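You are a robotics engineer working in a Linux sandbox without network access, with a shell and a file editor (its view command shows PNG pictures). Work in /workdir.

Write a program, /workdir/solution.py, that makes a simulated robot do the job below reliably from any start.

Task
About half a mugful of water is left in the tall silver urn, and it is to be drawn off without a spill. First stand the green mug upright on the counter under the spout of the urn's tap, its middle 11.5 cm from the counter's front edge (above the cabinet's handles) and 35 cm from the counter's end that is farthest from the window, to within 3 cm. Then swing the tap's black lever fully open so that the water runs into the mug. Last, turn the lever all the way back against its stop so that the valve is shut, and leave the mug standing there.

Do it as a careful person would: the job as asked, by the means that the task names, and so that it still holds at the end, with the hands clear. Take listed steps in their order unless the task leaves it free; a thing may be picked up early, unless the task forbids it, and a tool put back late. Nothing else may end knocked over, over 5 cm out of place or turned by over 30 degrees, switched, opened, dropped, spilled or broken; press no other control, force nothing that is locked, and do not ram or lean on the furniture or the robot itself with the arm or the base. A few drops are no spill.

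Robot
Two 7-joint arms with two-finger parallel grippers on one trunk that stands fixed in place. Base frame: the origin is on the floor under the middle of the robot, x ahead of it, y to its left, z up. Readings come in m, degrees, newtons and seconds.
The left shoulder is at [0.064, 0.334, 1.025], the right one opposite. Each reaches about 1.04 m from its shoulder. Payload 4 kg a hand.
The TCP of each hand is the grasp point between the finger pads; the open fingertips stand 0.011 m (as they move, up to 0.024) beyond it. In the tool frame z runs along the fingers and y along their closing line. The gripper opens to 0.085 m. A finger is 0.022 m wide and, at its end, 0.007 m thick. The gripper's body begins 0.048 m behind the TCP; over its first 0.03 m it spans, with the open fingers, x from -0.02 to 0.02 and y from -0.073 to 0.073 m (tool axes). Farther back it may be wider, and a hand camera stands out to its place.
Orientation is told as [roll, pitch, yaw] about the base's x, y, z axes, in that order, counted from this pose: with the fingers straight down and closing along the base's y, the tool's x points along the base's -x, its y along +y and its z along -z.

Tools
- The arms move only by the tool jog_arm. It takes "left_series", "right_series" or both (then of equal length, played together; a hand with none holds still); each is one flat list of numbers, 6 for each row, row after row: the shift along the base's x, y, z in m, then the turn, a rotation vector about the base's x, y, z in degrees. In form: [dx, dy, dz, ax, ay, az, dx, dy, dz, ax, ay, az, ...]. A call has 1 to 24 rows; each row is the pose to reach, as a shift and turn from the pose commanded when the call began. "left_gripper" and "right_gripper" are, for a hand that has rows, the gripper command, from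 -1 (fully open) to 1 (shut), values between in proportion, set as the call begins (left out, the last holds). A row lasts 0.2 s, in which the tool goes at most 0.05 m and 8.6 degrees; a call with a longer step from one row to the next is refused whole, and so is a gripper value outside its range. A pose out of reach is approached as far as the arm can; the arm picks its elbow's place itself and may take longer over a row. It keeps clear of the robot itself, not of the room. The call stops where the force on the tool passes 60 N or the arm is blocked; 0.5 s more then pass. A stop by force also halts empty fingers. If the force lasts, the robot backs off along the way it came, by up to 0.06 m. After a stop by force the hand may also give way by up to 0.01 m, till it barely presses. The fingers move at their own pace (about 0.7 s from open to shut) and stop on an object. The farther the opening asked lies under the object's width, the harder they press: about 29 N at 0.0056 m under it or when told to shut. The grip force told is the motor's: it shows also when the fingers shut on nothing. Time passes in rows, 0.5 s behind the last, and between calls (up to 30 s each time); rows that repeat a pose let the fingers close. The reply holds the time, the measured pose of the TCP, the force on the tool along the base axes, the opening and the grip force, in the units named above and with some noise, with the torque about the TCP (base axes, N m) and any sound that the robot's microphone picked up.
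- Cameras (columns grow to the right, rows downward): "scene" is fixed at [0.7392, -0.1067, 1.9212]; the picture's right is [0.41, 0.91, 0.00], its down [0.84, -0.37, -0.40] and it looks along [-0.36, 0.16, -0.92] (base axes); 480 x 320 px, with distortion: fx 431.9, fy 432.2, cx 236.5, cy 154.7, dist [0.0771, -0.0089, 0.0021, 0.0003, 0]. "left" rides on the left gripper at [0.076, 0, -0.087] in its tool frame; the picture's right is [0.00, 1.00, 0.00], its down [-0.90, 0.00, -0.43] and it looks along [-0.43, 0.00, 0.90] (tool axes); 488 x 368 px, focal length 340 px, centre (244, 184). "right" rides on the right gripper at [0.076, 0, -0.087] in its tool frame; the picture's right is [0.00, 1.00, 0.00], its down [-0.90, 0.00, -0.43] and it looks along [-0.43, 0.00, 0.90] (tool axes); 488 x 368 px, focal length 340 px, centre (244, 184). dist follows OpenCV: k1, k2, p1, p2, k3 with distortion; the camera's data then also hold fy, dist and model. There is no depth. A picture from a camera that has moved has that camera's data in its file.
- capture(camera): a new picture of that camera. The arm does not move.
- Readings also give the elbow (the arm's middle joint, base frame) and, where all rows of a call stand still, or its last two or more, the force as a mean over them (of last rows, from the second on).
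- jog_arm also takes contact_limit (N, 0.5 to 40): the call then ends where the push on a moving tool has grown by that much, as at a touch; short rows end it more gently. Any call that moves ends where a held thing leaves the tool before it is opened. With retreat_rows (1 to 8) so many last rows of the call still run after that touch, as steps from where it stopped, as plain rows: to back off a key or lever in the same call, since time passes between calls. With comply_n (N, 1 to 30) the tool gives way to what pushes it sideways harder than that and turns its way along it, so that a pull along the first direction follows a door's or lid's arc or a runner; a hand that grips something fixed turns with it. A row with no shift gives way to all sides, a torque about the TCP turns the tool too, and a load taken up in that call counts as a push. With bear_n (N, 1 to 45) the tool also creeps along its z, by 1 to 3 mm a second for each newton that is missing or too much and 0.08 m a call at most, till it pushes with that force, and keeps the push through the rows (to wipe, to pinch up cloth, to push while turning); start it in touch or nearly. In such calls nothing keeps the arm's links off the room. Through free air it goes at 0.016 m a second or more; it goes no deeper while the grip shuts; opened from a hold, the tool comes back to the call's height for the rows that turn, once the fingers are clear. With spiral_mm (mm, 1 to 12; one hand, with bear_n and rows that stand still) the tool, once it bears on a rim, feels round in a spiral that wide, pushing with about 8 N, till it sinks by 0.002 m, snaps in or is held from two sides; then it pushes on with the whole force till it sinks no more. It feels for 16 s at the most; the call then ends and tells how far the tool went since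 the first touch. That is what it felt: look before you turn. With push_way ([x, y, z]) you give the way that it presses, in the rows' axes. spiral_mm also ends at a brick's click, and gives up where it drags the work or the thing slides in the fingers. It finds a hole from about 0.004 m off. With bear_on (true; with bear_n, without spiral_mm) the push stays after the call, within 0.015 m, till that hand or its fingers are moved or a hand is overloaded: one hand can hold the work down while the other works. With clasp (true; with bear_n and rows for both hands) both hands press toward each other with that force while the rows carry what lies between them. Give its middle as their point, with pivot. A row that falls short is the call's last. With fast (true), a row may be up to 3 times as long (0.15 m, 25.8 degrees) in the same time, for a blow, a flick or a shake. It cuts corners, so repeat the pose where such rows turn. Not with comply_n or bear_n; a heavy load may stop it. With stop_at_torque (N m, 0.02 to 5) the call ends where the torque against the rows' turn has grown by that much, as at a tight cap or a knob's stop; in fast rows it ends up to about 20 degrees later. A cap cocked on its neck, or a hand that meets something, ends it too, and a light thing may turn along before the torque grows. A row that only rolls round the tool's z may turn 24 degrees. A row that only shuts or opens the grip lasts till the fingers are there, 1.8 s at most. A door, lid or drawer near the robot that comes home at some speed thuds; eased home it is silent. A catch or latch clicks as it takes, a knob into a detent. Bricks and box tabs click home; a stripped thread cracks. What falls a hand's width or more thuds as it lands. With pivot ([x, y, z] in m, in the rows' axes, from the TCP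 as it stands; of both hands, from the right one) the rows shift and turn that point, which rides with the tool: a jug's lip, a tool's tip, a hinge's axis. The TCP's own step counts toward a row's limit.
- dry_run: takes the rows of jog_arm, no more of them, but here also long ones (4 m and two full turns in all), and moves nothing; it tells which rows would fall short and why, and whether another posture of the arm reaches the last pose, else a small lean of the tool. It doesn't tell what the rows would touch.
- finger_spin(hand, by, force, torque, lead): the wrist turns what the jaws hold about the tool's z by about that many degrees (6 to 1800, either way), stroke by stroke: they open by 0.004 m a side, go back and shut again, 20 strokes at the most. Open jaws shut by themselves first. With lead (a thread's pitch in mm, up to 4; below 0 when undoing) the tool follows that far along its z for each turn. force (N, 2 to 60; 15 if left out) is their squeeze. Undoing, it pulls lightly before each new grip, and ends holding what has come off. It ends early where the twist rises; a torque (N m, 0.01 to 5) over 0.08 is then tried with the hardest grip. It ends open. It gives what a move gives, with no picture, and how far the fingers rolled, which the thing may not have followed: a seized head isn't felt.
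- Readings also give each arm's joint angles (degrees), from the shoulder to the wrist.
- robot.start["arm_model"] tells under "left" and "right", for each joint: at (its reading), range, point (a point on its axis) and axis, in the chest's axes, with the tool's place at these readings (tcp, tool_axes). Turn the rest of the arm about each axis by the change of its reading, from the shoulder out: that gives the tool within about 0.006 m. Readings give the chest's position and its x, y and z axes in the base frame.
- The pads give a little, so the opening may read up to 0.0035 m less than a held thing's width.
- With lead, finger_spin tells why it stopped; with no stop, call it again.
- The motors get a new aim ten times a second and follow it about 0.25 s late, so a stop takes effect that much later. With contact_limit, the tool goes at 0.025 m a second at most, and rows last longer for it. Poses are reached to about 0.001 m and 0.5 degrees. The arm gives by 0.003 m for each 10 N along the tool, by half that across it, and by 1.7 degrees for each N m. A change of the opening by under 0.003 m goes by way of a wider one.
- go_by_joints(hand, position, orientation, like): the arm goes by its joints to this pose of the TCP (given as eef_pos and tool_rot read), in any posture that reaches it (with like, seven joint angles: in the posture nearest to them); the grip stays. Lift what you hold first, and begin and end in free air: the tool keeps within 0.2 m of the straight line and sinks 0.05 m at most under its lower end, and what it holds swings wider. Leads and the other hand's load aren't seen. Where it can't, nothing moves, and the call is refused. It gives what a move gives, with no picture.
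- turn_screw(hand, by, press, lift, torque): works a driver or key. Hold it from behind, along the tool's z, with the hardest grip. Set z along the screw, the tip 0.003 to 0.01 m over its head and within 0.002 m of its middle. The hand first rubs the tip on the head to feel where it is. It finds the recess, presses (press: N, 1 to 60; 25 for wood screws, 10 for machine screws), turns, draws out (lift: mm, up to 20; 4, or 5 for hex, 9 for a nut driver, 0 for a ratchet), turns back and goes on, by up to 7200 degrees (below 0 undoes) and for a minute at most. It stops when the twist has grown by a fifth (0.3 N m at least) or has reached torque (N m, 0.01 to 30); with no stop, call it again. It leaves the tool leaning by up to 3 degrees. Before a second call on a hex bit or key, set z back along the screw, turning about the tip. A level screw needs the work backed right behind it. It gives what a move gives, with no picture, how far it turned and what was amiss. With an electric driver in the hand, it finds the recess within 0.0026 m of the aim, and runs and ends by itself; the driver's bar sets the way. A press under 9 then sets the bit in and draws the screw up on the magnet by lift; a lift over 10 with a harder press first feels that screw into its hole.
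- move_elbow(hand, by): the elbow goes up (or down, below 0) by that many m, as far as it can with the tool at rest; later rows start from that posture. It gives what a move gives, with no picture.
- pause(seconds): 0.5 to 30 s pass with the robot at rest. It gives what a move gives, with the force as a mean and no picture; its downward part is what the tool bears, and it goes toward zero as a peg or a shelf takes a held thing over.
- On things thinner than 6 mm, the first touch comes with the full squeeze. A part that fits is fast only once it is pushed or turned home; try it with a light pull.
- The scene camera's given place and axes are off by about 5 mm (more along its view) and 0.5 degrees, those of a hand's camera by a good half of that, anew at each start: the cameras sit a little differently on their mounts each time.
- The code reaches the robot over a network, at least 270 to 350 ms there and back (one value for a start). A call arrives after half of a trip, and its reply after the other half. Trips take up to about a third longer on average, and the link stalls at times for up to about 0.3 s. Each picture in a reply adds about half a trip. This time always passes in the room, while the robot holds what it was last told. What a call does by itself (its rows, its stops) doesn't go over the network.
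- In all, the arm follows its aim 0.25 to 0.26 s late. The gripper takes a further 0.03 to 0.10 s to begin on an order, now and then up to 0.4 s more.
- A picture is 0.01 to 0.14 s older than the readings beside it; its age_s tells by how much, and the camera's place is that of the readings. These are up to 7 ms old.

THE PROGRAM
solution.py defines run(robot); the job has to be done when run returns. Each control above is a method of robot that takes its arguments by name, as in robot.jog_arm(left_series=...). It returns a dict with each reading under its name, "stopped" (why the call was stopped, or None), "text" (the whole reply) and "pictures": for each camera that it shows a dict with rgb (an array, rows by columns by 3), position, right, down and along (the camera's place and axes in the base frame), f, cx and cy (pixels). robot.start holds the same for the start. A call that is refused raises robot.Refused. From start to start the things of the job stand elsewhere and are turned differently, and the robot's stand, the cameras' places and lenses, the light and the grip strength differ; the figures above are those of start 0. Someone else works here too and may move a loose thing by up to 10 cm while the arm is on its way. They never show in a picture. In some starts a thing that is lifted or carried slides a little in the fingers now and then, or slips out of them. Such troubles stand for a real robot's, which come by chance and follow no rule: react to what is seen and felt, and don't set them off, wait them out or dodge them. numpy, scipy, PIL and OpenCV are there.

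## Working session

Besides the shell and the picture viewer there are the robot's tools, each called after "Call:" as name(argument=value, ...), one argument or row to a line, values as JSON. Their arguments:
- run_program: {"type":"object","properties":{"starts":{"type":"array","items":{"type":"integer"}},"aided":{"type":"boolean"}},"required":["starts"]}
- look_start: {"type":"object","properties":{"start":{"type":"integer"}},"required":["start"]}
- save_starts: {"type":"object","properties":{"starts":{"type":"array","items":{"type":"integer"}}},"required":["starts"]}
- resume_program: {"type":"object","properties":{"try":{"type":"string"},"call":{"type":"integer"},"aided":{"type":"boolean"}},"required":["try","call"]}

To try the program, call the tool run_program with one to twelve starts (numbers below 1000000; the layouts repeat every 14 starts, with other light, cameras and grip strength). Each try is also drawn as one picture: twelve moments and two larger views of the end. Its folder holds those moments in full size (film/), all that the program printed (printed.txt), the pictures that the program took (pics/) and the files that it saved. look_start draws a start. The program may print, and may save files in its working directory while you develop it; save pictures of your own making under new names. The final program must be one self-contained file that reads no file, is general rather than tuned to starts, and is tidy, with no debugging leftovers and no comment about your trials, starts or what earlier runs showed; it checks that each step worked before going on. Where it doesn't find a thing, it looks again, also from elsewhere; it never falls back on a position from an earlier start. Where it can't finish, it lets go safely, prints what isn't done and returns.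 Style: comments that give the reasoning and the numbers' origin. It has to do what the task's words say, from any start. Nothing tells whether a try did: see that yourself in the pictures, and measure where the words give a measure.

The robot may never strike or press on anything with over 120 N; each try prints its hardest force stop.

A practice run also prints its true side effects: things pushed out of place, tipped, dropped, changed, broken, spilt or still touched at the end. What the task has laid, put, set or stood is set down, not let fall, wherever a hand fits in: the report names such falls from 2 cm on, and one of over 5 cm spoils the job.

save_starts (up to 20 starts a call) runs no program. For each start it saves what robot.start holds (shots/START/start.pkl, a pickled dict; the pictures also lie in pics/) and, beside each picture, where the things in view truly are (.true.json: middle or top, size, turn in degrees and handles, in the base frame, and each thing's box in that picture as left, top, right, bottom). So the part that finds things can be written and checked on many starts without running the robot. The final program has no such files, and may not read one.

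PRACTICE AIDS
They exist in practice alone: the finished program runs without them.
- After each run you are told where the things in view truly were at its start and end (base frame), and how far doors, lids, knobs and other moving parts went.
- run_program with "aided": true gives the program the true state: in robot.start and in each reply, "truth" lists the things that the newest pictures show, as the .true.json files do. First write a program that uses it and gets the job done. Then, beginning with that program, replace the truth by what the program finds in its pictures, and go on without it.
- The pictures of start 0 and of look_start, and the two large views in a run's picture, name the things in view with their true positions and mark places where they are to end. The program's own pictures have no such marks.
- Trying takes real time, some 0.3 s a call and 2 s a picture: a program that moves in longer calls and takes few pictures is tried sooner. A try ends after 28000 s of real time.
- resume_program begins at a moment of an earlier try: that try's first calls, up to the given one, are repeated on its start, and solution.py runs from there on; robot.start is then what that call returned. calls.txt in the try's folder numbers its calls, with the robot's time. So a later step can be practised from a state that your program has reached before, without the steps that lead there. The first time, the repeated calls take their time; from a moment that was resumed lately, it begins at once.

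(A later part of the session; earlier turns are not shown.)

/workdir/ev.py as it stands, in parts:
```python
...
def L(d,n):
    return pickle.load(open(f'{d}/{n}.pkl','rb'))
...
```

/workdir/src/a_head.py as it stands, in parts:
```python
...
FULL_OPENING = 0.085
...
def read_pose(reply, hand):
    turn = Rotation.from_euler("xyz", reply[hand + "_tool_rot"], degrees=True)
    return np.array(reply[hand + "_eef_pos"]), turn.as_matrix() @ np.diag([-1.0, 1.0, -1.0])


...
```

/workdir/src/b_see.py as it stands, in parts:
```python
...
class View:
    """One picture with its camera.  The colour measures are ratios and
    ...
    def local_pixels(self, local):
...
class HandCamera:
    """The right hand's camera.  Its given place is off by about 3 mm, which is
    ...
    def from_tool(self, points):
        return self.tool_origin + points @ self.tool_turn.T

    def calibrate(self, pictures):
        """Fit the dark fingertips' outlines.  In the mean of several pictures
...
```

```bash
cd /workdir; ls; ls runs; cat src/a_head.py; cat src/b_see.py
```

```text
ev.py
geo.py
ik.py
lib0.py
mont.py
mt.py
pics
pk.py
runs
shots
solution.py
src
start0
t.py
v
002_start0
003_start0
004_start0
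005_start0
005_start1
005_start3
006_start0
006_start6
007_start11
007_start12
007_start18
007_start2
007_start27
007_start5
007_start7
007_start9
"""Draw the urn's water off into the green mug.

The right hand does the work; the left one is only moved out of its way.
  1. Find the counter's corner, the tap and both mugs in the pictures.
  2. Carry the green mug to just in front of the tap, handle outward, then take
     it again from lower down and slide it under the spout.
  3. Swing the lever to its open stop and wait until the water has run out.
  4. Swing the lever back and press it against its stop.

Places are in metres in the base frame and angles in degrees.  A "heading" is a
level direction, counted from the base's x towards its y.  The sizes of things
were measured in pictures from the hand cameras; where they stand is found anew
each time.
"""
from collections import namedtuple
from itertools import product

import cv2
import numpy as np
from scipy.spatial.transform import Rotation

UP = np.array([0.0, 0.0, 1.0])

# The task's place for the mug, from the counter's front edge and from its end.
FROM_FRONT, FROM_END, PLACE_TOLERANCE = 0.115, 0.35, 0.03

# The counter's top above the floor.  The heights below count from it.
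COUNTER_Z = 0.925

# Both mugs.  The handle is a half ring on the wall.
MUG_RADIUS, MUG_HEIGHT = 0.039, 0.095
HANDLE_REACH, HANDLE_WIDTH, HANDLE_MIDDLE, HANDLE_TOP = 0.077, 0.014, 0.055, 0.088

# The urn and its tap.  The spout is straight below the lever's pivot, and its
# tip is only 6 mm higher than a mug.  The lever swings outward from upright.
URN_RADIUS, URN_FOOT_RADIUS, AXIS_TO_SPOUT = 0.128, 0.122, 0.166
SPOUT_TIP, TAP_RADIUS, PIVOT_HEIGHT = 0.101, 0.011, 0.148
LEVER_LENGTH, LEVER_WIDTH, LEVER_THICKNESS, LEVER_OPEN = 0.050, 0.018, 0.011, 60.0

# The hand camera's place in the tool frame, and the gripper's full opening.
CAMERA_IN_TOOL = np.array([0.076, 0.0, -0.087])
FULL_OPENING = 0.085

Counter = namedtuple("Counter", "corner along inward")  # along its front edge; away from it
Tap = namedtuple("Tap", "foot outward")                 # the counter below the spout; heading
Mug = namedtuple("Mug", "foot handle")                  # middle of its bottom; heading or None


class Unfinished(Exception):
    """A step did not work, also when it was tried again."""


# ------------------------------------------------------------------ geometry

def way(heading):
    """Level unit vector(s) of a heading."""
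    a = np.radians(heading)
    return np.stack([np.cos(a), np.sin(a), np.zeros_like(a)], axis=-1)


def heading_of(vector):
    return float(np.degrees(np.arctan2(vector[1], vector[0])))


def wrap(angle):
    return (angle + 180.0) % 360.0 - 180.0


def apart(a, b):
    """Level distance between two places."""
    return float(np.hypot(a[0] - b[0], a[1] - b[1]))


def box_corners(*ranges):
    return np.array(list(product(*ranges)), float)


def tool_axes(heading, tilt):
    """Tool axes (columns) with the fingers swung up from straight down by
    tilt towards heading, closing level, and the camera on the upper side."""
    t = np.radians(tilt)
    x = np.cos(t) * way(heading) + np.sin(t) * UP
    z = np.sin(t) * way(heading) - np.cos(t) * UP
    return np.column_stack([x, np.cross(z, x), z])


def read_pose(reply, hand):
    turn = Rotation.from_euler("xyz", reply[hand + "_tool_rot"], degrees=True)
    return np.array(reply[hand + "_eef_pos"]), turn.as_matrix() @ np.diag([-1.0, 1.0, -1.0])


def turn_between(axes_from, axes_to):
    return Rotation.from_matrix(axes_to @ axes_from.T).as_rotvec(degrees=True)


def best_near(score, start, steps, rounds=3, reach=2):
    """Maximise score on a grid round start whose steps halve in each round."""
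    best, steps = np.array(start, float), np.array(steps, float)
    offsets = np.array(list(product(range(-reach, reach + 1), repeat=len(best))))
    for _ in range(rounds):
        best = max(best + offsets * steps, key=score)
        steps = steps / 2
    return best, score(best)


# ------------------------------------------------------------------ pictures

class View:
    """One picture with its camera.  The colour measures are ratios and
    logarithms, so that they do not depend on the exposure."""

    def __init__(self, picture):
        self.picture = picture
        self.eye = np.array(picture["position"], float)
        self.axes = np.array([picture["right"], picture["down"], picture["along"]], float)
        rgb = cv2.GaussianBlur(picture["rgb"].astype(np.float32), (0, 0), 0.6)
        self.colour = np.log(rgb + 6.0)             # + 6 keeps the grain of black parts small
        red, green, blue = np.moveaxis(self.colour, 2, 0)
        self.light = (red + green) / 2              # without blue: the wall counts as dark
        self.green = green - np.maximum(red, blue)  # counter about 0, green mug 0.3 to 0.7
        self.blue = blue - red                      # white glaze is bluer than the counter
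        self.hidden = np.zeros(red.shape, np.uint8)

    def local(self, points):
        return (np.asarray(points) - self.eye) @ self.axes.T

    def pixels(self, points):
        return self.local_pixels(self.local(points))

    def local_pixels(self, local):
        picture = self.picture
        depth = np.maximum(local[..., 2], 1e-3)
        x, y = local[..., 0] / depth, local[..., 1] / depth
        if "dist" in picture:
            k1, k2, p1, p2, k3 = picture["dist"]
            r2 = np.minimum(x * x + y * y, 2.0)     # the lens model folds back far outside
            k = 1 + r2 * (k1 + r2 * (k2 + r2 * k3))
            x, y = (x * k + 2 * p1 * x * y + p2 * (r2 + 2 * x * x),
                    y * k + 2 * p2 * x * y + p1 * (r2 + 2 * y * y))
        return np.stack([picture["f"] * x + picture["cx"],
                         picture.get("fy", picture["f"]) * y + picture["cy"]], axis=-1)

    def outline(self, points):
        """Mask of the convex outline of these points."""
        mask = np.zeros_like(self.hidden)
        pixels = np.clip(self.pixels(points), -5000, 5000).round().astype(np.int32)
        cv2.fillConvexPoly(mask, cv2.convexHull(pixels), 1)
        return mask

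    def visible(self, image):
        """The image with NaN where the camera's own fingers are."""
        image = image.copy()
        image[self.hidden > 0] = np.nan
        return image

    def sample(self, image, points):
        return sample_pixels(image, self.pixels(points))


def sample_pixels(image, pixels):
    """Image values at these pixels (1 or 2 leading axes); NaN outside it."""
    grid = np.atleast_2d(pixels[..., 0]), np.atleast_2d(pixels[..., 1])
    values = cv2.remap(image, grid[0].astype(np.float32), grid[1].astype(np.float32),
                       cv2.INTER_LINEAR, borderValue=(np.nan,) * 4)
    return values.reshape(pixels.shape[:-1] + image.shape[2:])


def contrast(difference, cap):
    """Differences as votes from -1 to 1, so that no single strong edge
    decides a fit; what cannot be seen does not vote."""
    return np.nan_to_num(np.clip(difference / cap, -1, 1))


def edge_votes(image, corners, cap, closed=True):
    """Votes that the image is darker on the left of this line of pixels."""
    ends = np.roll(corners, -1, axis=0) if closed else corners[1:]
    pixels, normals = [], []
    for a, b in zip(corners, ends):
        length = np.linalg.norm(b - a)
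        count = int(length / 1.5)
        if count:
            pixels.append(a + (b - a) * (np.arange(count)[:, None] + 0.5) / count)
            normals.append(np.tile([b[1] - a[1], a[0] - b[0]], (count, 1)) / length)
    pixels, normals = np.vstack(pixels), 1.3 * np.vstack(normals)
    step = sample_pixels(image, pixels + normals) - sample_pixels(image, pixels - normals)
    return np.nan_to_num(np.tanh(step / cap))


class HandCamera:
    """The right hand's camera.  Its given place is off by about 3 mm, which is
    all the room that the open fingers have beside a mug.  So it is corrected
    by where the fingers appear in its own pictures."""

    def __init__(self, start):
        view = View(start["pictures"]["right"])
        position, axes = read_pose(start, "right")
        self.tool_origin, self.tool_turn = view.local(position), view.axes @ axes
        self.shift = np.zeros(3)

    def from_tool(self, points):
        return self.tool_origin + points @ self.tool_turn.T

    def calibrate(self, pictures):
        """Fit the dark fingertips' outlines.  In the mean of several pictures
        with open fingers the background blurs and the fingers stay sharp."""
        views = [View(picture) for picture in pictures]
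        light = np.mean([view.colour.mean(axis=2) for view in views], axis=0)
        y = FULL_OPENING / 2
        tip = np.array([[-0.011, y, -0.012], [-0.011, y, 0.011],
                        [0.011, y, 0.011], [0.011, y + 0.007, 0.011]])
        lines = self.from_tool(tip), self.from_tool(tip[::-1] * [1, -1, 1])

        def score(shift):
            return np.mean([edge_votes(light, views[0].local_pixels(line + shift), 0.8,
                                       closed=False).mean() for line in lines])

        shift, _ = best_near(score, np.zeros(3), [0.002] * 3, rounds=1, reach=3)
        shift, quality = best_near(score, shift, [0.001] * 3)
        if quality > 0.15:
            self.shift = shift
        return quality

    def view(self, picture, gap):
        view = View(picture)
        tips = 0.012 + 0.013 * np.sqrt(max(0.0, 1 - gap / FULL_OPENING))  # they advance in closing
        for side in (1, -1):
            pad = box_corners((-0.012, 0.012), (gap / 2 - 0.001, gap / 2 + 0.015), (-0.03, tips))
            knuckle = box_corners((-0.021, 0.021), (min(gap / 2, 0.03), 0.075), (-0.05, tips - 0.034))
            for part in (pad, knuckle):
                local = self.from_tool(part * [1, side, 1]) + self.shift
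                view.hidden |= view.outline(view.eye + local @ view.axes)
        view.eye = view.eye - self.shift @ view.axes
        return view


# ------------------------------------------------------------------- counter

def counter_at(x, y, heading):
    return Counter(np.array([x, y, COUNTER_Z]), way(heading), way(heading + 90))


def search_counter(view):
    """The counter's free corner, to about 1 cm, or None.  The robot stands at
    that corner, with the front edge running off to its right and the end that
    is farthest from the window to its left.  The top is lighter than all that
    lies beyond those two edges."""
    cell, length = 0.005, 70                        # the first 35 cm of each edge vote
    ticks = np.arange(-0.3, 0.7, cell)
    origin = np.array([0.25, 0.0, COUNTER_Z])       # the search spans 30 cm round this
    light = view.visible(view.light)
    best = (0.0, None)
    for heading in range(-80, -9, 2):
        along, inward = way(heading), way(heading + 90)
        grid = origin + ticks[:, None, None] * along + ticks[None, :, None] * inward
        top = view.sample(light, grid)
        front = contrast(np.roll(top, -1, 1) - np.roll(top, 1, 1), 0.5)
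        end = contrast(np.roll(top, -1, 0) - np.roll(top, 1, 0), 0.5)
        front = cv2.blur(front, (1, length), anchor=(0, 0))[:120, :120]
        end = cv2.blur(end, (length, 1), anchor=(0, 0))[:120, :120]
        score = np.minimum(front, end) + 0.5 * (front + end)
        i, j = np.unravel_index(score.argmax(), score.shape)
        if min(front[i, j], end[i, j]) > 0.3 and score[i, j] > best[0]:
            best = (score[i, j], counter_at(*grid[i, j, :2], heading))
    return best[1]


def refine_counter(view, rough):
    """Fit both edges in a picture from above the top; None if they are not there."""
    light = view.visible(view.light)
    ticks = np.linspace(0.02, 0.40, 96)[:, None]

    def votes(pose):
        counter = counter_at(*pose)
        result = []
        for run, across in ((counter.along, counter.inward), (counter.inward, counter.along)):
            edge = counter.corner + ticks * run
            step = view.sample(light, edge + 0.002 * across) - view.sample(light, edge - 0.002 * across)
            result.append(np.nan_to_num(np.tanh(step / 0.6)).mean())
        return result

    def score(pose):
        return sum(votes(pose))

    start = [*rough.corner[:2], heading_of(rough.along)]
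    pose, _ = best_near(score, start, [0.004, 0.004, 0.8], rounds=1, reach=6)
    pose, _ = best_near(score, pose, [0.002, 0.002, 0.4])
    return counter_at(*pose) if min(votes(pose)) > 0.2 else None


def stated_place(counter):
    return counter.corner + FROM_END * counter.along + FROM_FRONT * counter.inward


# ----------------------------------------------------------------------- tap

def lever_way(tap, angle):
    a = np.radians(angle)
    return np.cos(a) * UP + np.sin(a) * way(tap.outward)


def lever_score(view, tap, angle):
    """How well the black lever's outline fits the picture, up to 1."""
    # Its edges are rounded by 3 mm: three boxes, each set in by 2 mm in two ways.
    half = np.array([LEVER_THICKNESS, LEVER_WIDTH, LEVER_LENGTH]) / 2
    corners = np.vstack([box_corners(*[(-h, h) for h in half - 0.002 * (1 - row)]) for row in np.eye(3)])
    axes = np.array([lever_way(tap, angle + 90), way(tap.outward + 90), lever_way(tap, angle)])
    points = tap.foot + PIVOT_HEIGHT * UP + (corners + [0, 0, half[2]]) @ axes
    hull = cv2.convexHull(view.pixels(points).astype(np.float32))[:, 0]
    return edge_votes(view.light, hull, 0.6).mean()


def find_outward(views, foot, guess):
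    """Heading from the urn's axis to the spout, from the urn's black foot ring."""
    def score(pose):
        ring = way(pose[0] + np.linspace(-60, 60, 81))
        axis = foot - AXIS_TO_SPOUT * way(pose[0])
        return np.mean([contrast(
            view.sample(view.light, axis + (URN_FOOT_RADIUS + pose[1] + 0.006) * ring)
            - view.sample(view.light, axis + (URN_FOOT_RADIUS + pose[1]) * ring + 0.005 * UP), 1.0)
            for view in views])

    pose = max(((guess + turn, 0.0) for turn in range(-60, 61)), key=score)
    pose, quality = best_near(score, pose, [1.0, 0.001], rounds=2)
    return pose[0], quality


def find_tap(views, counter):
    """The tap, from pictures of its upright lever from two sides, or None.
    The spout is over the mug's place, so it is sought within 8 cm of that."""
    ticks = np.arange(-0.08, 0.08, 0.002)
    feet = stated_place(counter) + ticks[:, None, None] * way(0) + ticks[None, :, None] * way(90)
    dark = np.zeros(feet.shape[:2])
    for view in views:
        aside = 0.014 * view.axes[0]
        for height in np.linspace(0.008, LEVER_LENGTH - 0.005, 6):
            middle = feet + (PIVOT_HEIGHT + height) * UP
            beside = np.minimum(view.sample(view.light, middle + aside),
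                                view.sample(view.light, middle - aside))
            dark += contrast(beside - view.sample(view.light, middle), 1.0)
    foot = feet[np.unravel_index(dark.argmax(), dark.shape)]
    outward = heading_of(-counter.along)
    for _ in range(2):                              # the two fits each need the other's result
        outward, ring = find_outward(views, foot, outward)
        foot, lever = best_near(
            lambda at: np.mean([lever_score(view, Tap(at, outward), 0) for view in views]),
            foot, [0.0015] * 3)
    if lever < 0.3 or ring < 0.3 or abs(foot[2] - COUNTER_Z) > 0.008:
        return None
    return Tap(foot, outward)


def lever_angle(view, tap):
    """The lever's angle from upright, or None if it is not seen."""
    def score(pose):                                # 2 mm of play for the camera's errors
        return lever_score(view, tap._replace(foot=tap.foot + pose[1:] @ view.axes[:2]), pose[0])

    pose = max(((angle, 0.0, 0.0) for angle in range(-6, 70, 2)), key=lambda p: score(np.array(p)))
    pose, quality = best_near(score, pose, [1.5, 0.0006, 0.0006])
    return pose[0] if quality > 0.3 else None


# ---------------------------------------------------------------------- mugs

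RING = way(np.arange(0, 360, 5.0))


def mug_outline(view, foot):
    rim = foot + (MUG_RADIUS + 0.001) * RING
    return view.outline(np.vstack([rim, rim + MUG_HEIGHT * UP]))


def find_rims(view, counter):
    """Feet of the things on the counter that have a mug's rim, best first.
    Mapped onto the level plane at its height, a rim is a circle of known size
    from whatever side it is seen."""
    cell = 0.0015
    ticks = np.arange(-0.04, 0.62, cell)
    grid = counter.corner + ticks[:, None, None] * counter.along + ticks[None, :, None] * counter.inward
    plane = view.sample(view.visible(view.colour), grid + MUG_HEIGHT * UP)
    d0, d1 = (np.nan_to_num(cv2.Sobel(plane, cv2.CV_32F, *order, ksize=3)) / 8
              for order in ((0, 1), (1, 0)))
    j00, j01, j11 = (cv2.GaussianBlur((a * b).sum(axis=2), (0, 0), 1.0)
                     for a, b in ((d0, d0), (d0, d1), (d1, d1)))
    score = np.zeros(j00.shape, np.float32)
    for c, s, _ in RING:
        across = np.sqrt(np.maximum(j00 * c * c + 2 * j01 * c * s + j11 * s * s, 0))
        along = np.sqrt(np.maximum(j00 * s * s - 2 * j01 * c * s + j11 * c * c, 0))
        shift = -(MUG_RADIUS - 0.002) / cell * np.array([c, s])   # the wall's middle
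        score += np.roll(contrast(across - along, 0.08), shift.round().astype(int), (0, 1)) / len(RING)
    on_top = ticks > 0.01
    score *= on_top[:, None] & on_top[None, :]
    rims = []
    while score.max() > 0.25 and len(rims) < 6:
        foot = grid[np.unravel_index(score.argmax(), score.shape)]
        rims.append((foot, float(score.max())))
        score[np.linalg.norm(grid - foot, axis=2) < 1.7 * MUG_RADIUS] = 0
    return rims


def find_handle(view, foot, belongs):
    """Heading of a mug's handle, or None.  belongs is an image that is 1 where
    the colour is the mug's and -1 where it is not."""
    belongs = view.visible(belongs)
    belongs[mug_outline(view, foot) > 0] = np.nan
    bow = np.radians(np.linspace(-70, 80, 16))
    radius = HANDLE_REACH - MUG_RADIUS - 0.005      # of the ring's middle line
    out = np.repeat(MUG_RADIUS + radius * np.cos(bow), 3)[:, None]
    height = np.repeat(HANDLE_MIDDLE + 0.85 * radius * np.sin(bow), 3)[:, None]
    aside = np.tile([-0.005, 0.0, 0.005], len(bow))[:, None]
    headings = np.arange(-180.0, 180.0, 2.0)[:, None]
    points = foot + out * way(headings) + aside * way(headings + 90) + height * UP
    score = np.nan_to_num(view.sample(belongs, points)).mean(axis=1)
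    return float(headings[score.argmax(), 0]) if score.max() > 0.15 else None


def green_votes(view):
    return contrast(view.green - 0.17, 0.1).astype(np.float32)


def find_mugs(view, counter):
    """The green mug and the white one; None for one that is not seen."""
    green = white = None
    for foot, quality in find_rims(view, counter):
        near = view.outline(foot + np.vstack([0.07 * RING + z * UP for z in (0.02, 0.08)])) > 0
        inside = view.outline(foot + 0.03 * RING + MUG_HEIGHT * UP) > 0
        around = near & ~inside & (view.hidden == 0)
        if not around.any() or not inside.any():
            continue
        bluer = view.blue - np.median(view.blue[around])
        handle = find_handle(view, foot, green_votes(view))
        body = (mug_outline(view, foot) > 0) & ~inside
        is_green = (view.green[body] > 0.2).mean() > 0.15 or handle is not None
        if is_green and green is None:
            green = Mug(foot, handle)
        elif not is_green and white is None and quality > 0.4 and np.median(bluer[inside]) > 0.05:
            handle = find_handle(view, foot, contrast(bluer - 0.12, 0.1).astype(np.float32))
            white = Mug(foot, handle)
    return green, white


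def refine_green(view, mug):
    """The green mug to about 1 mm, from a close picture; None if it is not
    standing within 8 mm of where it was thought.  The fit is to the step from
    the white inside to the dark green lip, and its size gives the height."""
    lip = view.visible(view.green - 0.5 * view.light)

    def score(foot):
        rim = foot + MUG_HEIGHT * UP
        step = view.sample(lip, rim + 0.0385 * RING) - view.sample(lip, rim + 0.0362 * RING)
        return np.nan_to_num(np.tanh(step / 0.4)).mean()

    foot, _ = best_near(score, mug.foot, [0.002] * 3, rounds=1, reach=4)
    foot, quality = best_near(score, foot, [0.001] * 3)
    if quality < 0.2 or abs(foot[2] - COUNTER_Z) > 0.008:
        return None
    handle = find_handle(view, foot, green_votes(view))
    return Mug(np.array([*foot[:2], COUNTER_Z]), mug.handle if handle is None else handle)
```

```bash
cd /workdir; cat ev.py; cat lib0.py; cat geo.py; cat ik.py; cat solution.py
```

```text
import pickle,glob,time,sys,os
exec(open('src/a_head.py').read()+open('src/b_see.py').read())
np.set_printoptions(precision=1,suppress=True,linewidth=200)
def L(d,n):
    return pickle.load(open(f'{d}/{n}.pkl','rb'))
def truth(rep):
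    T=rep['truth']; ms=[Mug(np.array(t['centre'])-0.019*way(t['yaw']),t['yaw']) for t in T if t['name']=='mug']
    g=[m for m in ms if abs(m.handle+75)>12]; w=[m for m in ms if abs(m.handle+75)<=12]
    return (g+[None])[0],(w+[None])[0]
def err(m,t): return None if m is None else ((m.foot-t.foot)[:2]*1000, None if m.handle is None else round(wrap(m.handle-t.handle)))
if __name__=='__main__':
  for d in sorted(glob.glob('runs/007*')):
    st=L(d,'start'); t0=time.time(); cam=HandCamera(st)
    P={n:L(d,n)['pictures']['right'] for n in ('survey','tap-5','tap-45','far','near','near2','around')}
    q=cam.calibrate([st['pictures']['right'],P['survey'],P['tap-5'],P['tap-45']])
    ctr=np.array([t for t in st['truth'] if t['name']=='tea counter'][0]['top']); corner=ctr+[-0.3338,-0.0758,0]; piv=ctr+[0.0237,-0.2602,0]
    print(d,'cal',cam.shift*1000,round(q,2))
    sv=View(st['pictures']['scene']); c0=search_counter(sv); V={n:cam.view(p,0.0853) for n,p in P.items()}
    c=refine_counter(V['survey'],c0); c1=search_counter(V['survey'])
    print('  counter',(c0.corner-corner)[:2]*1000,heading_of(c0.along),(c1.corner-corner)[:2]*1000,(c.corner-corner)[:2]*1000,round(heading_of(c.along),1),'place',(stated_place(c)-stated_place(counter_at(*corner[:2],-45)))[:2]*1000)
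    tap=find_tap([V['tap-5'],V['tap-45']],c); print('  tap',tap and ((tap.foot-piv)*1000,tap.outward,find_outward([V['tap-5'],V['tap-45']],tap.foot,150),lever_score(V['tap-45'],tap,0),lever_angle(V['tap-45'],tap),lever_angle(V['tap-5'],tap)))
    G,W=truth(L(d,'survey'))
    for n,v in (('scene',View(L(d,'scene')['pictures']['scene'])),('survey',V['survey'])):
        g,w=find_mugs(v,c); print('  ',n,[round(q,2) for f,q in find_rims(v,c)],err(g,G),err(w,W))
    for n in ('far','near','near2','around'):
        G,_=truth(L(d,n)); g,w=find_mugs(V[n],c); r=refine_green(V[n],G._replace(foot=np.array([*(G.foot[:2]+0.003),COUNTER_Z]),handle=None))
        print('  ',n,[round(q,2) for f,q in find_rims(V[n],c)],err(g,G),w is not None,'fine',err(r,G))
    print('  time',round(time.time()-t0,1))
import numpy as np, cv2, pickle
from scipy.spatial.transform import Rotation as Rot
DOWN=np.diag([-1.,1,-1])
def tool_R(rep,h): return Rot.from_euler('xyz',rep[h+'_tool_rot'],degrees=True).as_matrix()@DOWN
def euler(R): return Rot.from_matrix(R@DOWN).as_euler('xyz',degrees=True)
def orient(az,tilt,top=False):
    # fingers point along azimuth az, tilt from straight down; top: camera on the upper side
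    R=Rot.from_euler('z',az,degrees=True).as_matrix()@Rot.from_euler('y',-tilt,degrees=True).as_matrix()@DOWN
    return R@np.diag([-1,-1,1.]) if top else R
class Arm:
    def __init__(s,robot,h):
        s.v=True;s.r=robot;s.h=h;s.rep=robot.start
    @property
    def p(s): return np.array(s.rep[s.h+'_eef_pos'])
    @property
    def R(s): return tool_R(s.rep,s.h)
    def move(s,p=None,R=None,step=0.04,astep=8,grip=None,hold=1,**kw):
        p=s.p if p is None else np.array(p); R=s.R if R is None else R
        while True:
            d=p-s.p; rv=Rot.from_matrix(R@s.R.T).as_rotvec(degrees=True)
            n=max(1,int(np.ceil(max(np.linalg.norm(d)/step,np.linalg.norm(rv)/astep))))
            m=min(n,24-hold)
            rows=[np.r_[d,rv]*(i+1)/n for i in range(m)]; rows+=[rows[-1]]*hold
            a={s.h+'_series':[float(x) for x in np.ravel(rows)]}
            if grip is not None: a[s.h+'_gripper']=grip
            s.rep=s.r.jog_arm(**a,**kw)
            if s.v: print(s.h,np.round(p,4),"->",s.p,"re",np.round(np.degrees(Rot.from_matrix(R@s.R.T).magnitude()),1),"F",s.rep.get(s.h+"_mean force",s.rep[s.h+"_force"]),"gap",s.rep[s.h+"_finger_gap"],"J",np.round(s.rep[s.h+"_joint angles"]).astype(int),(s.rep["stopped"] or "")[:70])
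            if m==n or s.rep['stopped']: return s.rep
    def shot(s,name,cam=None):
        rep=s.r.capture(camera=cam or s.h)
        pickle.dump(dict(rep),open(name+'.pkl','wb'))
        return rep
import numpy as np,cv2,pickle,json
def project(pic,P):
    P=np.asarray(P,float); d=P-np.array(pic['position'])
    x=d@np.array(pic['right']); y=d@np.array(pic['down']); z=d@np.array(pic['along'])
    x=x/z;y=y/z
    if 'dist' in pic:
        k1,k2,p1,p2,k3=pic['dist']; r2=x*x+y*y; f=1+k1*r2+k2*r2*r2+k3*r2**3
        x,y=x*f+2*p1*x*y+p2*(r2+2*x*x), y*f+p1*(r2+2*y*y)+2*p2*x*y
    return np.stack([pic['f']*x+pic['cx'],pic.get('fy',pic['f'])*y+pic['cy']],-1)
def ortho(pic,o,a,b,na,nb,res):
    i,j=np.meshgrid(np.arange(na),np.arange(nb)); P=np.array(o)+i[...,None]*res*np.array(a)+j[...,None]*res*np.array(b)
    uv=project(pic,P).astype(np.float32)
    return cv2.remap(pic['rgb'],uv[...,0],uv[...,1],cv2.INTER_CUBIC)
import numpy as np,pickle
from lib0 import *
from scipy.optimize import least_squares
d=pickle.load(open('/workdir/shots/0/start.pkl','rb')); CH=np.array([0,0,1.0248])
def fk(h,q):
    m=d['arm_model'][h]; R=np.eye(3); t=np.zeros(3); pts=[]
    for a,p,q0,qq in zip(m['axis'],m['point'],m['at'],q):
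        pts.append(R@p+t+CH); r=Rot.from_rotvec(np.array(a)*np.radians(qq-q0)).as_matrix()
        t=t+R@(p-r@p); R=R@r
    return R@m['tcp']+t+CH,R@np.array(m['tool_axes']).T,pts
def ik(h,p,R,q0=None,q3=0):
    m=d['arm_model'][h]; q0=np.array(m['at'] if q0 is None else q0,float)
    def f(q):
        pp,RR,_=fk(h,q); return np.r_[(pp-p)*100,Rot.from_matrix(RR@R.T).as_rotvec()*10,(q[2]-q3)*.01]
    s=least_squares(f,q0); return s.x,s.cost
if __name__=='__main__':
  for h in ('right','left'):
    print(h)
    for name,p,az,t in [('mug',[.49,.16,1.0],az,35) for az in (0,30,65,90)]+[('mugfar',[.64,.2,1.0],az,35) for az in (0,30,65,90)]+[(n,p,az,t) for n,p in (('near',[.54,-.22,1.0]),('far',[.61,-.15,1.0])) for az,t in ((-25,35),(-50,52),(-25,52),(0,52))]+[(n,p,-25,t) for n,p in (('levnear',[.54,-.22,1.1]),('levfar',[.61,-.15,1.1])) for t in (40,60,82)]:
        q0=[40,10,0,100,0,40,0]
        q,c=ik(h,np.array(p),orient(az,t,True),q0); print(name,az,t,q.round(),round(c,4))
import numpy as np, cv2, pickle
from scipy.spatial.transform import Rotation as Rot
DOWN=np.diag([-1.,1,-1])
def tool_R(rep,h): return Rot.from_euler('xyz',rep[h+'_tool_rot'],degrees=True).as_matrix()@DOWN
def euler(R): return Rot.from_matrix(R@DOWN).as_euler('xyz',degrees=True)
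def orient(az,tilt,top=False):
    # fingers point along azimuth az, tilt from straight down; top: camera on the upper side
    R=Rot.from_euler('z',az,degrees=True).as_matrix()@Rot.from_euler('y',-tilt,degrees=True).as_matrix()@DOWN
    return R@np.diag([-1,-1,1.]) if top else R
class Arm:
    def __init__(s,robot,h):
        s.v=True;s.r=robot;s.h=h;s.rep=robot.start
    @property
    def p(s): return np.array(s.rep[s.h+'_eef_pos'])
    @property
    def R(s): return tool_R(s.rep,s.h)
    def move(s,p=None,R=None,step=0.04,astep=8,grip=None,hold=1,**kw):
        p=s.p if p is None else np.array(p); R=s.R if R is None else R
        while True:
            d=p-s.p; rv=Rot.from_matrix(R@s.R.T).as_rotvec(degrees=True)
            n=max(1,int(np.ceil(max(np.linalg.norm(d)/step,np.linalg.norm(rv)/astep))))
            m=min(n,24-hold)
            rows=[np.r_[d,rv]*(i+1)/n for i in range(m)]; rows+=[rows[-1]]*hold
            a={s.h+'_series':[float(x) for x in np.ravel(rows)]}
            if grip is not None: a[s.h+'_gripper']=grip
            s.rep=s.r.jog_arm(**a,**kw)
            if s.v: print(s.h,np.round(p,4),"->",s.p,"re",np.round(np.degrees(Rot.from_matrix(R@s.R.T).magnitude()),1),"F",s.rep.get(s.h+"_mean force",s.rep[s.h+"_force"]),"gap",s.rep[s.h+"_finger_gap"],"J",np.round(s.rep[s.h+"_joint angles"]).astype(int),(s.rep["stopped"] or "")[:70])
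            if m==n or s.rep['stopped']: return s.rep
    def shot(s,name,cam=None):
        rep=s.r.capture(camera=cam or s.h)
        pickle.dump(dict(rep),open(name+'.pkl','wb'))
        return rep
def U(a): return np.array([np.cos(np.radians(a)),np.sin(np.radians(a)),0])
CAM=np.array([.076,0,-.087]); Z=np.array([0,0,1.])
def run(robot):
    pickle.dump(dict(robot.start),open('start.pkl','wb'))
    TT={t['name']:t for t in robot.start['truth']}
    ctr=np.array(TT['tea counter']['top']); corner=ctr+[-0.3338,-0.0758,0]; piv=ctr+[0.0237,-0.2602,0.148]
    T=[t for t in robot.start['truth'] if t['name']=='mug']; g=max(T,key=lambda t:t['centre'][1])
    ax=np.array(g['centre'])-0.019*U(g['yaw']); ax[2]=0.998
    r=Arm(robot,'right'); l=Arm(robot,'left'); l.v=False; r.v=False
    def mug(tag):
        rep=r.shot(tag); m=min([t for t in rep['truth'] if t['name']=='mug' and abs(t['yaw']+75)>15],key=lambda t:np.linalg.norm(t['centre']-r.p))
        a=np.array(m['centre'])-0.019*U(m['yaw'])
        print(tag,a[:2].round(3),end=' '); return a
    def view(az,tilt,pitch,dist,tgt):
        R=orient(az,tilt,True); cam=tgt-dist*(np.cos(np.radians(pitch))*U(az)-np.sin(np.radians(pitch))*Z)
        r.move(cam-R@CAM,R)
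    if l.p[1]<0.3: l.move([0.36,0.33,1.22])
    l.move([0.22,0.55,1.22]); print(l.p,l.rep['left_elbow'])
    r.move([0.33,-0.2,1.24],orient(-90,0)); r.shot('scene','scene'); r.move(None,orient(0,0,True))
    view(20,26,90,0.5,corner+0.2*U(45)+0.18*U(-45)); mug('survey')
    out=U(155); stated=corner+0.35*U(-45)+0.115*U(45)
    for az in (-5,-45):
        view(az,55,45,0.24,stated+0.17*Z+0.03*U(-45)); r.shot('tap%d'%az)
    R=orient(45,35,True); r.move(ax-0.14*R[:,2],R); a=mug('far')
    ax[:2]=a[:2]; r.move(ax-0.065*R[:,2],R); a=mug('near')
    ax[:2]=a[:2]; r.move(ax-0.065*R[:,2],R); a=mug('near2')
    if np.linalg.norm((a-ax)[:2])>0.003: return
    r.move(ax,R,contact_limit=5); mug('around')
```

```bash
cd /workdir; cat > t.py <<'E'
import pickle,glob
exec(open('ev.py').read().split("if __name__")[0])
ims=[]
for d in sorted(glob.glob('runs/007*')):
    st=L(d,'start'); cam=HandCamera(st)
    P={n:L(d,n)['pictures']['right'] for n in ('survey','tap-5','tap-45','far','near','near2','around')}
    q=cam.calibrate([st['pictures']['right'],P['survey'],P['tap-5'],P['tap-45']])
    print(d,cam.tool_origin*1000,cam.shift*1000,q, P['far']['f'],P['far']['cx'],P['far']['cy'],P['far'].get('dist'))
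    im=P['far']['rgb']; v=View(P['far'])
    big=cv2.resize(im,None,fx=2,fy=2,interpolation=cv2.INTER_CUBIC)
    y=FULL_OPENING/2
    tip = np.array([[-0.011, y, -0.012], [-0.011, y, 0.011],[0.011, y, 0.011], [0.011, y + 0.007, 0.011]])
    for s in (1,-1):
        px=v.local_pixels(cam.from_tool(tip*[1,s,1])+cam.shift)*2+0.5
        cv2.polylines(big,[(px*16).astype(np.int32)],False,(255,0,0),1,cv2.LINE_AA,4)
    ims.append(big[400:])
cv2.imwrite('v/a.png',np.vstack([np.hstack(ims[i:i+2]) for i in range(0,8,2)])[...,::-1])
E
python t.py
```

```text
runs/007_start11 [ -0.2  31.7 109.3] [ 0.2 -0.2 -2.5] 0.55400467 340.1 244.0 184.0 None
runs/007_start12 [  0.3  32.9 110.6] [ 1.8 -3.3 -4.5] 0.5745125 340.1 244.0 184.0 None
runs/007_start18 [  0.1  33.3 109.9] [-5.5  3.8  4.8] 0.28143814 340.1 244.0 184.0 None
runs/007_start2 [  0.4  33.3 109.9] [ 2.3 -4.   5.2] 0.50392836 340.1 244.0 184.0 None
runs/007_start27 [ -0.4  33.  110.1] [ 1.  -3.3 -0.2] 0.5159867 340.1 244.0 184.0 None
runs/007_start5 [ -0.7  32.7 110. ] [-5.   2.3  8.8] 0.35046962 340.1 244.0 184.0 None
runs/007_start7 [ -0.9  31.6 108.4] [ 2.8 -0.2  9.5] 0.50986576 340.1 244.0 184.0 None
runs/007_start9 [  0.8  31.5 109. ] [1.5 0.  4. ] 0.46393573 340.1 244.0 184.0 None
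```

View /workdir/v/a.png

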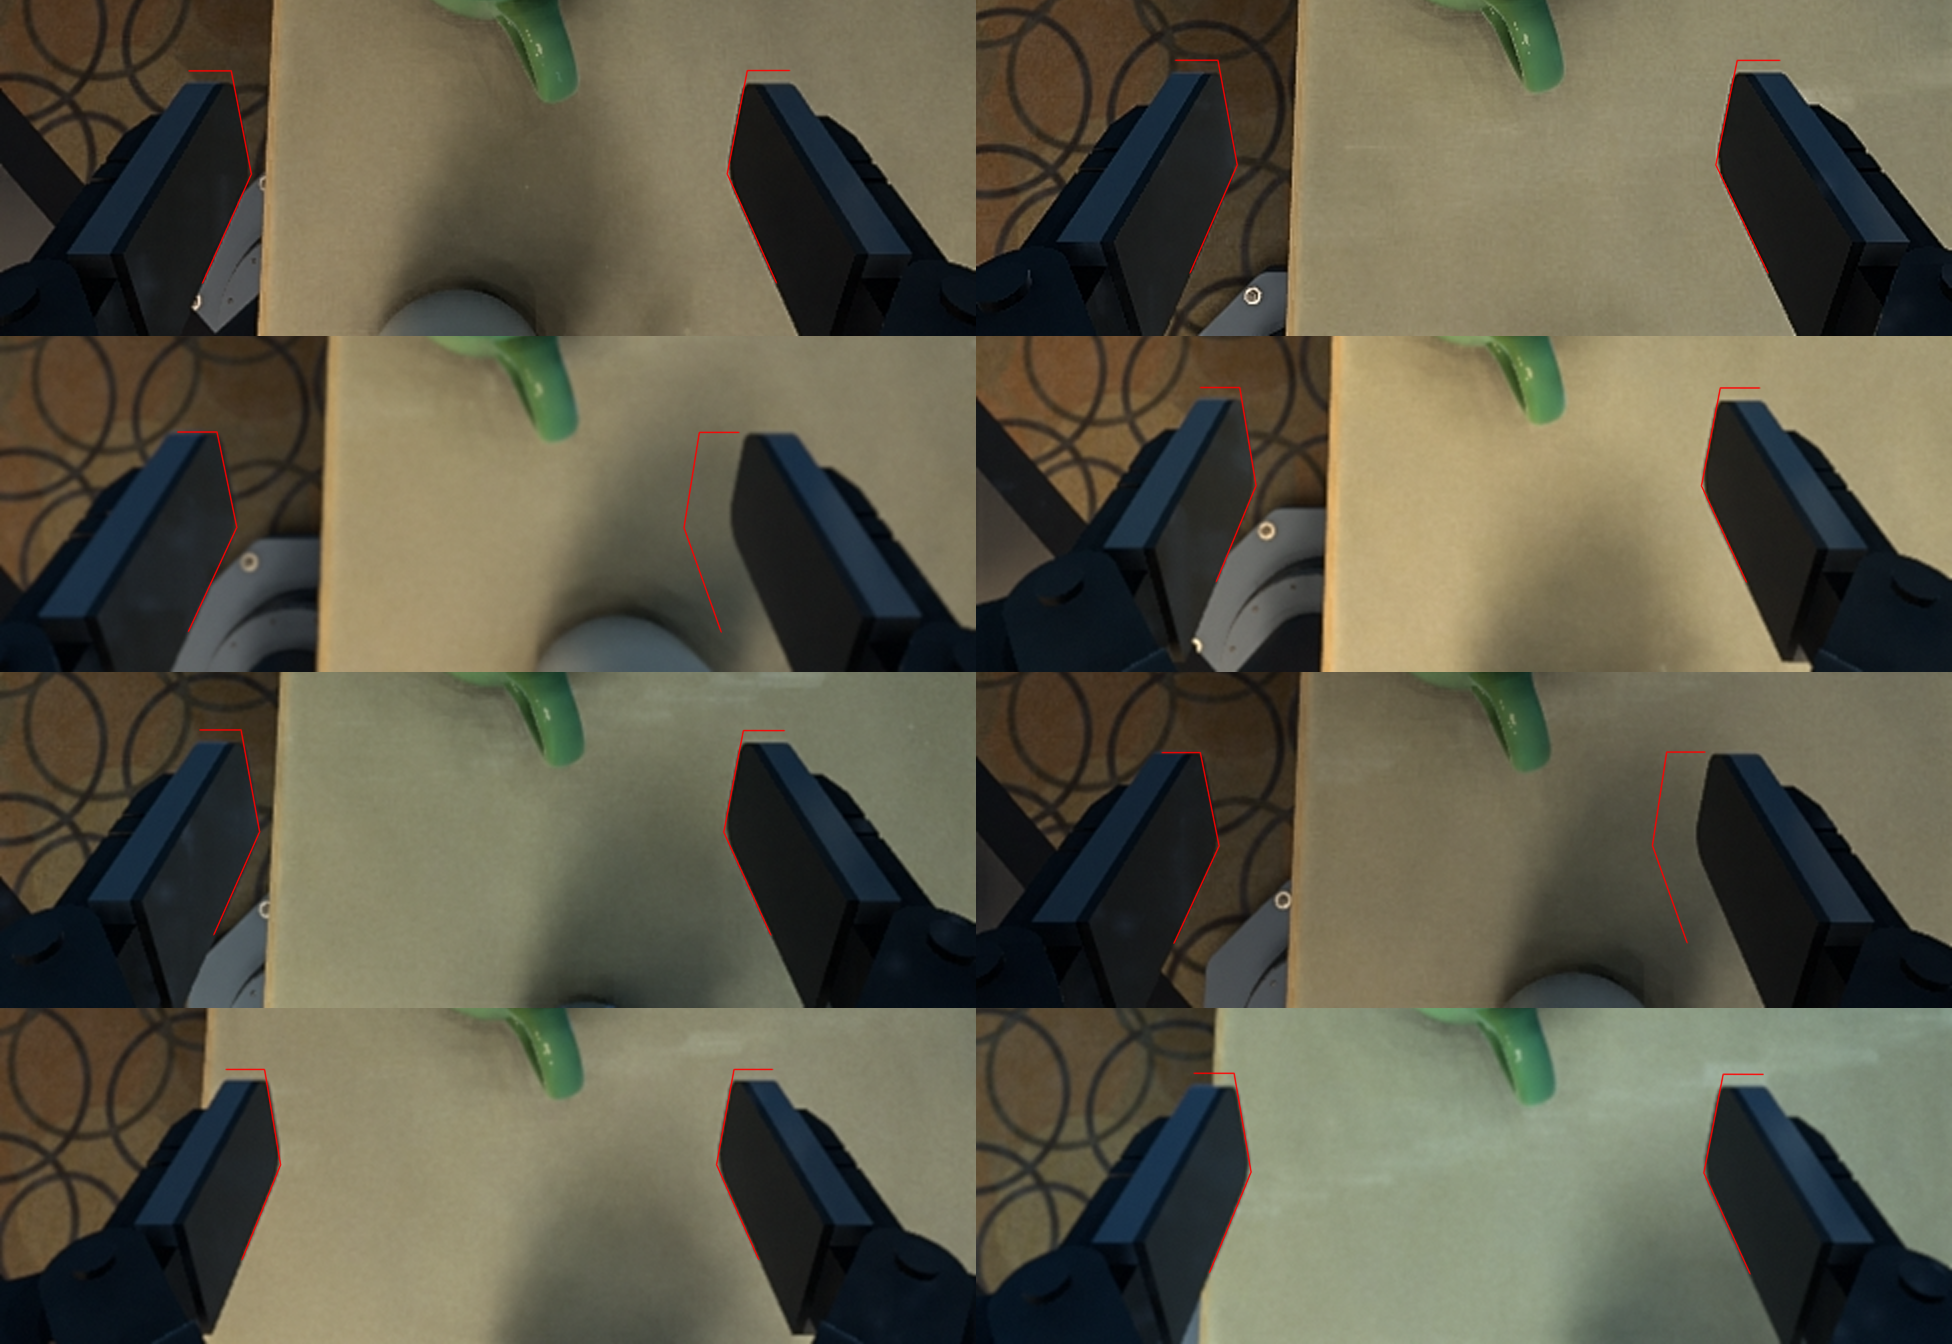

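```bash
cd /workdir; cat > t.py <<'E'
import pickle,glob
exec(open('ev.py').read().split("if __name__")[0])
np.set_printoptions(precision=2)
for d in sorted(glob.glob('runs/007*'))[:3]:
    for n in ('start','survey','tap-5','far'):
        rep=L(d,n); v=View(rep['pictures']['right']); p,R=read_pose(rep,'right')
        print(d,n,(v.eye-p)@R*1000,(v.axes@R).ravel().round(4)*1, rep['right_finger_gap'])
d='runs/007_start12'
ims=[]
for n in ('tap-5','tap-45'):
    im=L(d,n)['pictures']['right']['rgb']
    g=(255*(im/255.)**0.6).astype(np.uint8)
    ims.append(np.hstack([cv2.resize(g[220:368,0:150],None,fx=5,fy=5,interpolation=cv2.INTER_CUBIC),cv2.resize(g[220:368,338:488],None,fx=5,fy=5,interpolation=cv2.INTER_CUBIC)]))
cv2.imwrite('v/a.png',np.vstack(ims)[...,::-1])
E
python t.py
```

```text
runs/007_start11 start [ 75.6   0.2 -85.1] [-0.    1.   -0.   -0.9  -0.   -0.43 -0.43  0.    0.9 ] 0.0853Traceback (most recent call last):
  File "/workdir/t.py", line 6, in <module>
    rep=L(d,n); v=View(rep['pictures']['right']); p,R=read_pose(rep,'right')
                                                      ~~~~~~~~~^^^^^^^^^^^^^
  File "<string>", line 88, in read_pose
KeyError: 'right_tool_rot'
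```

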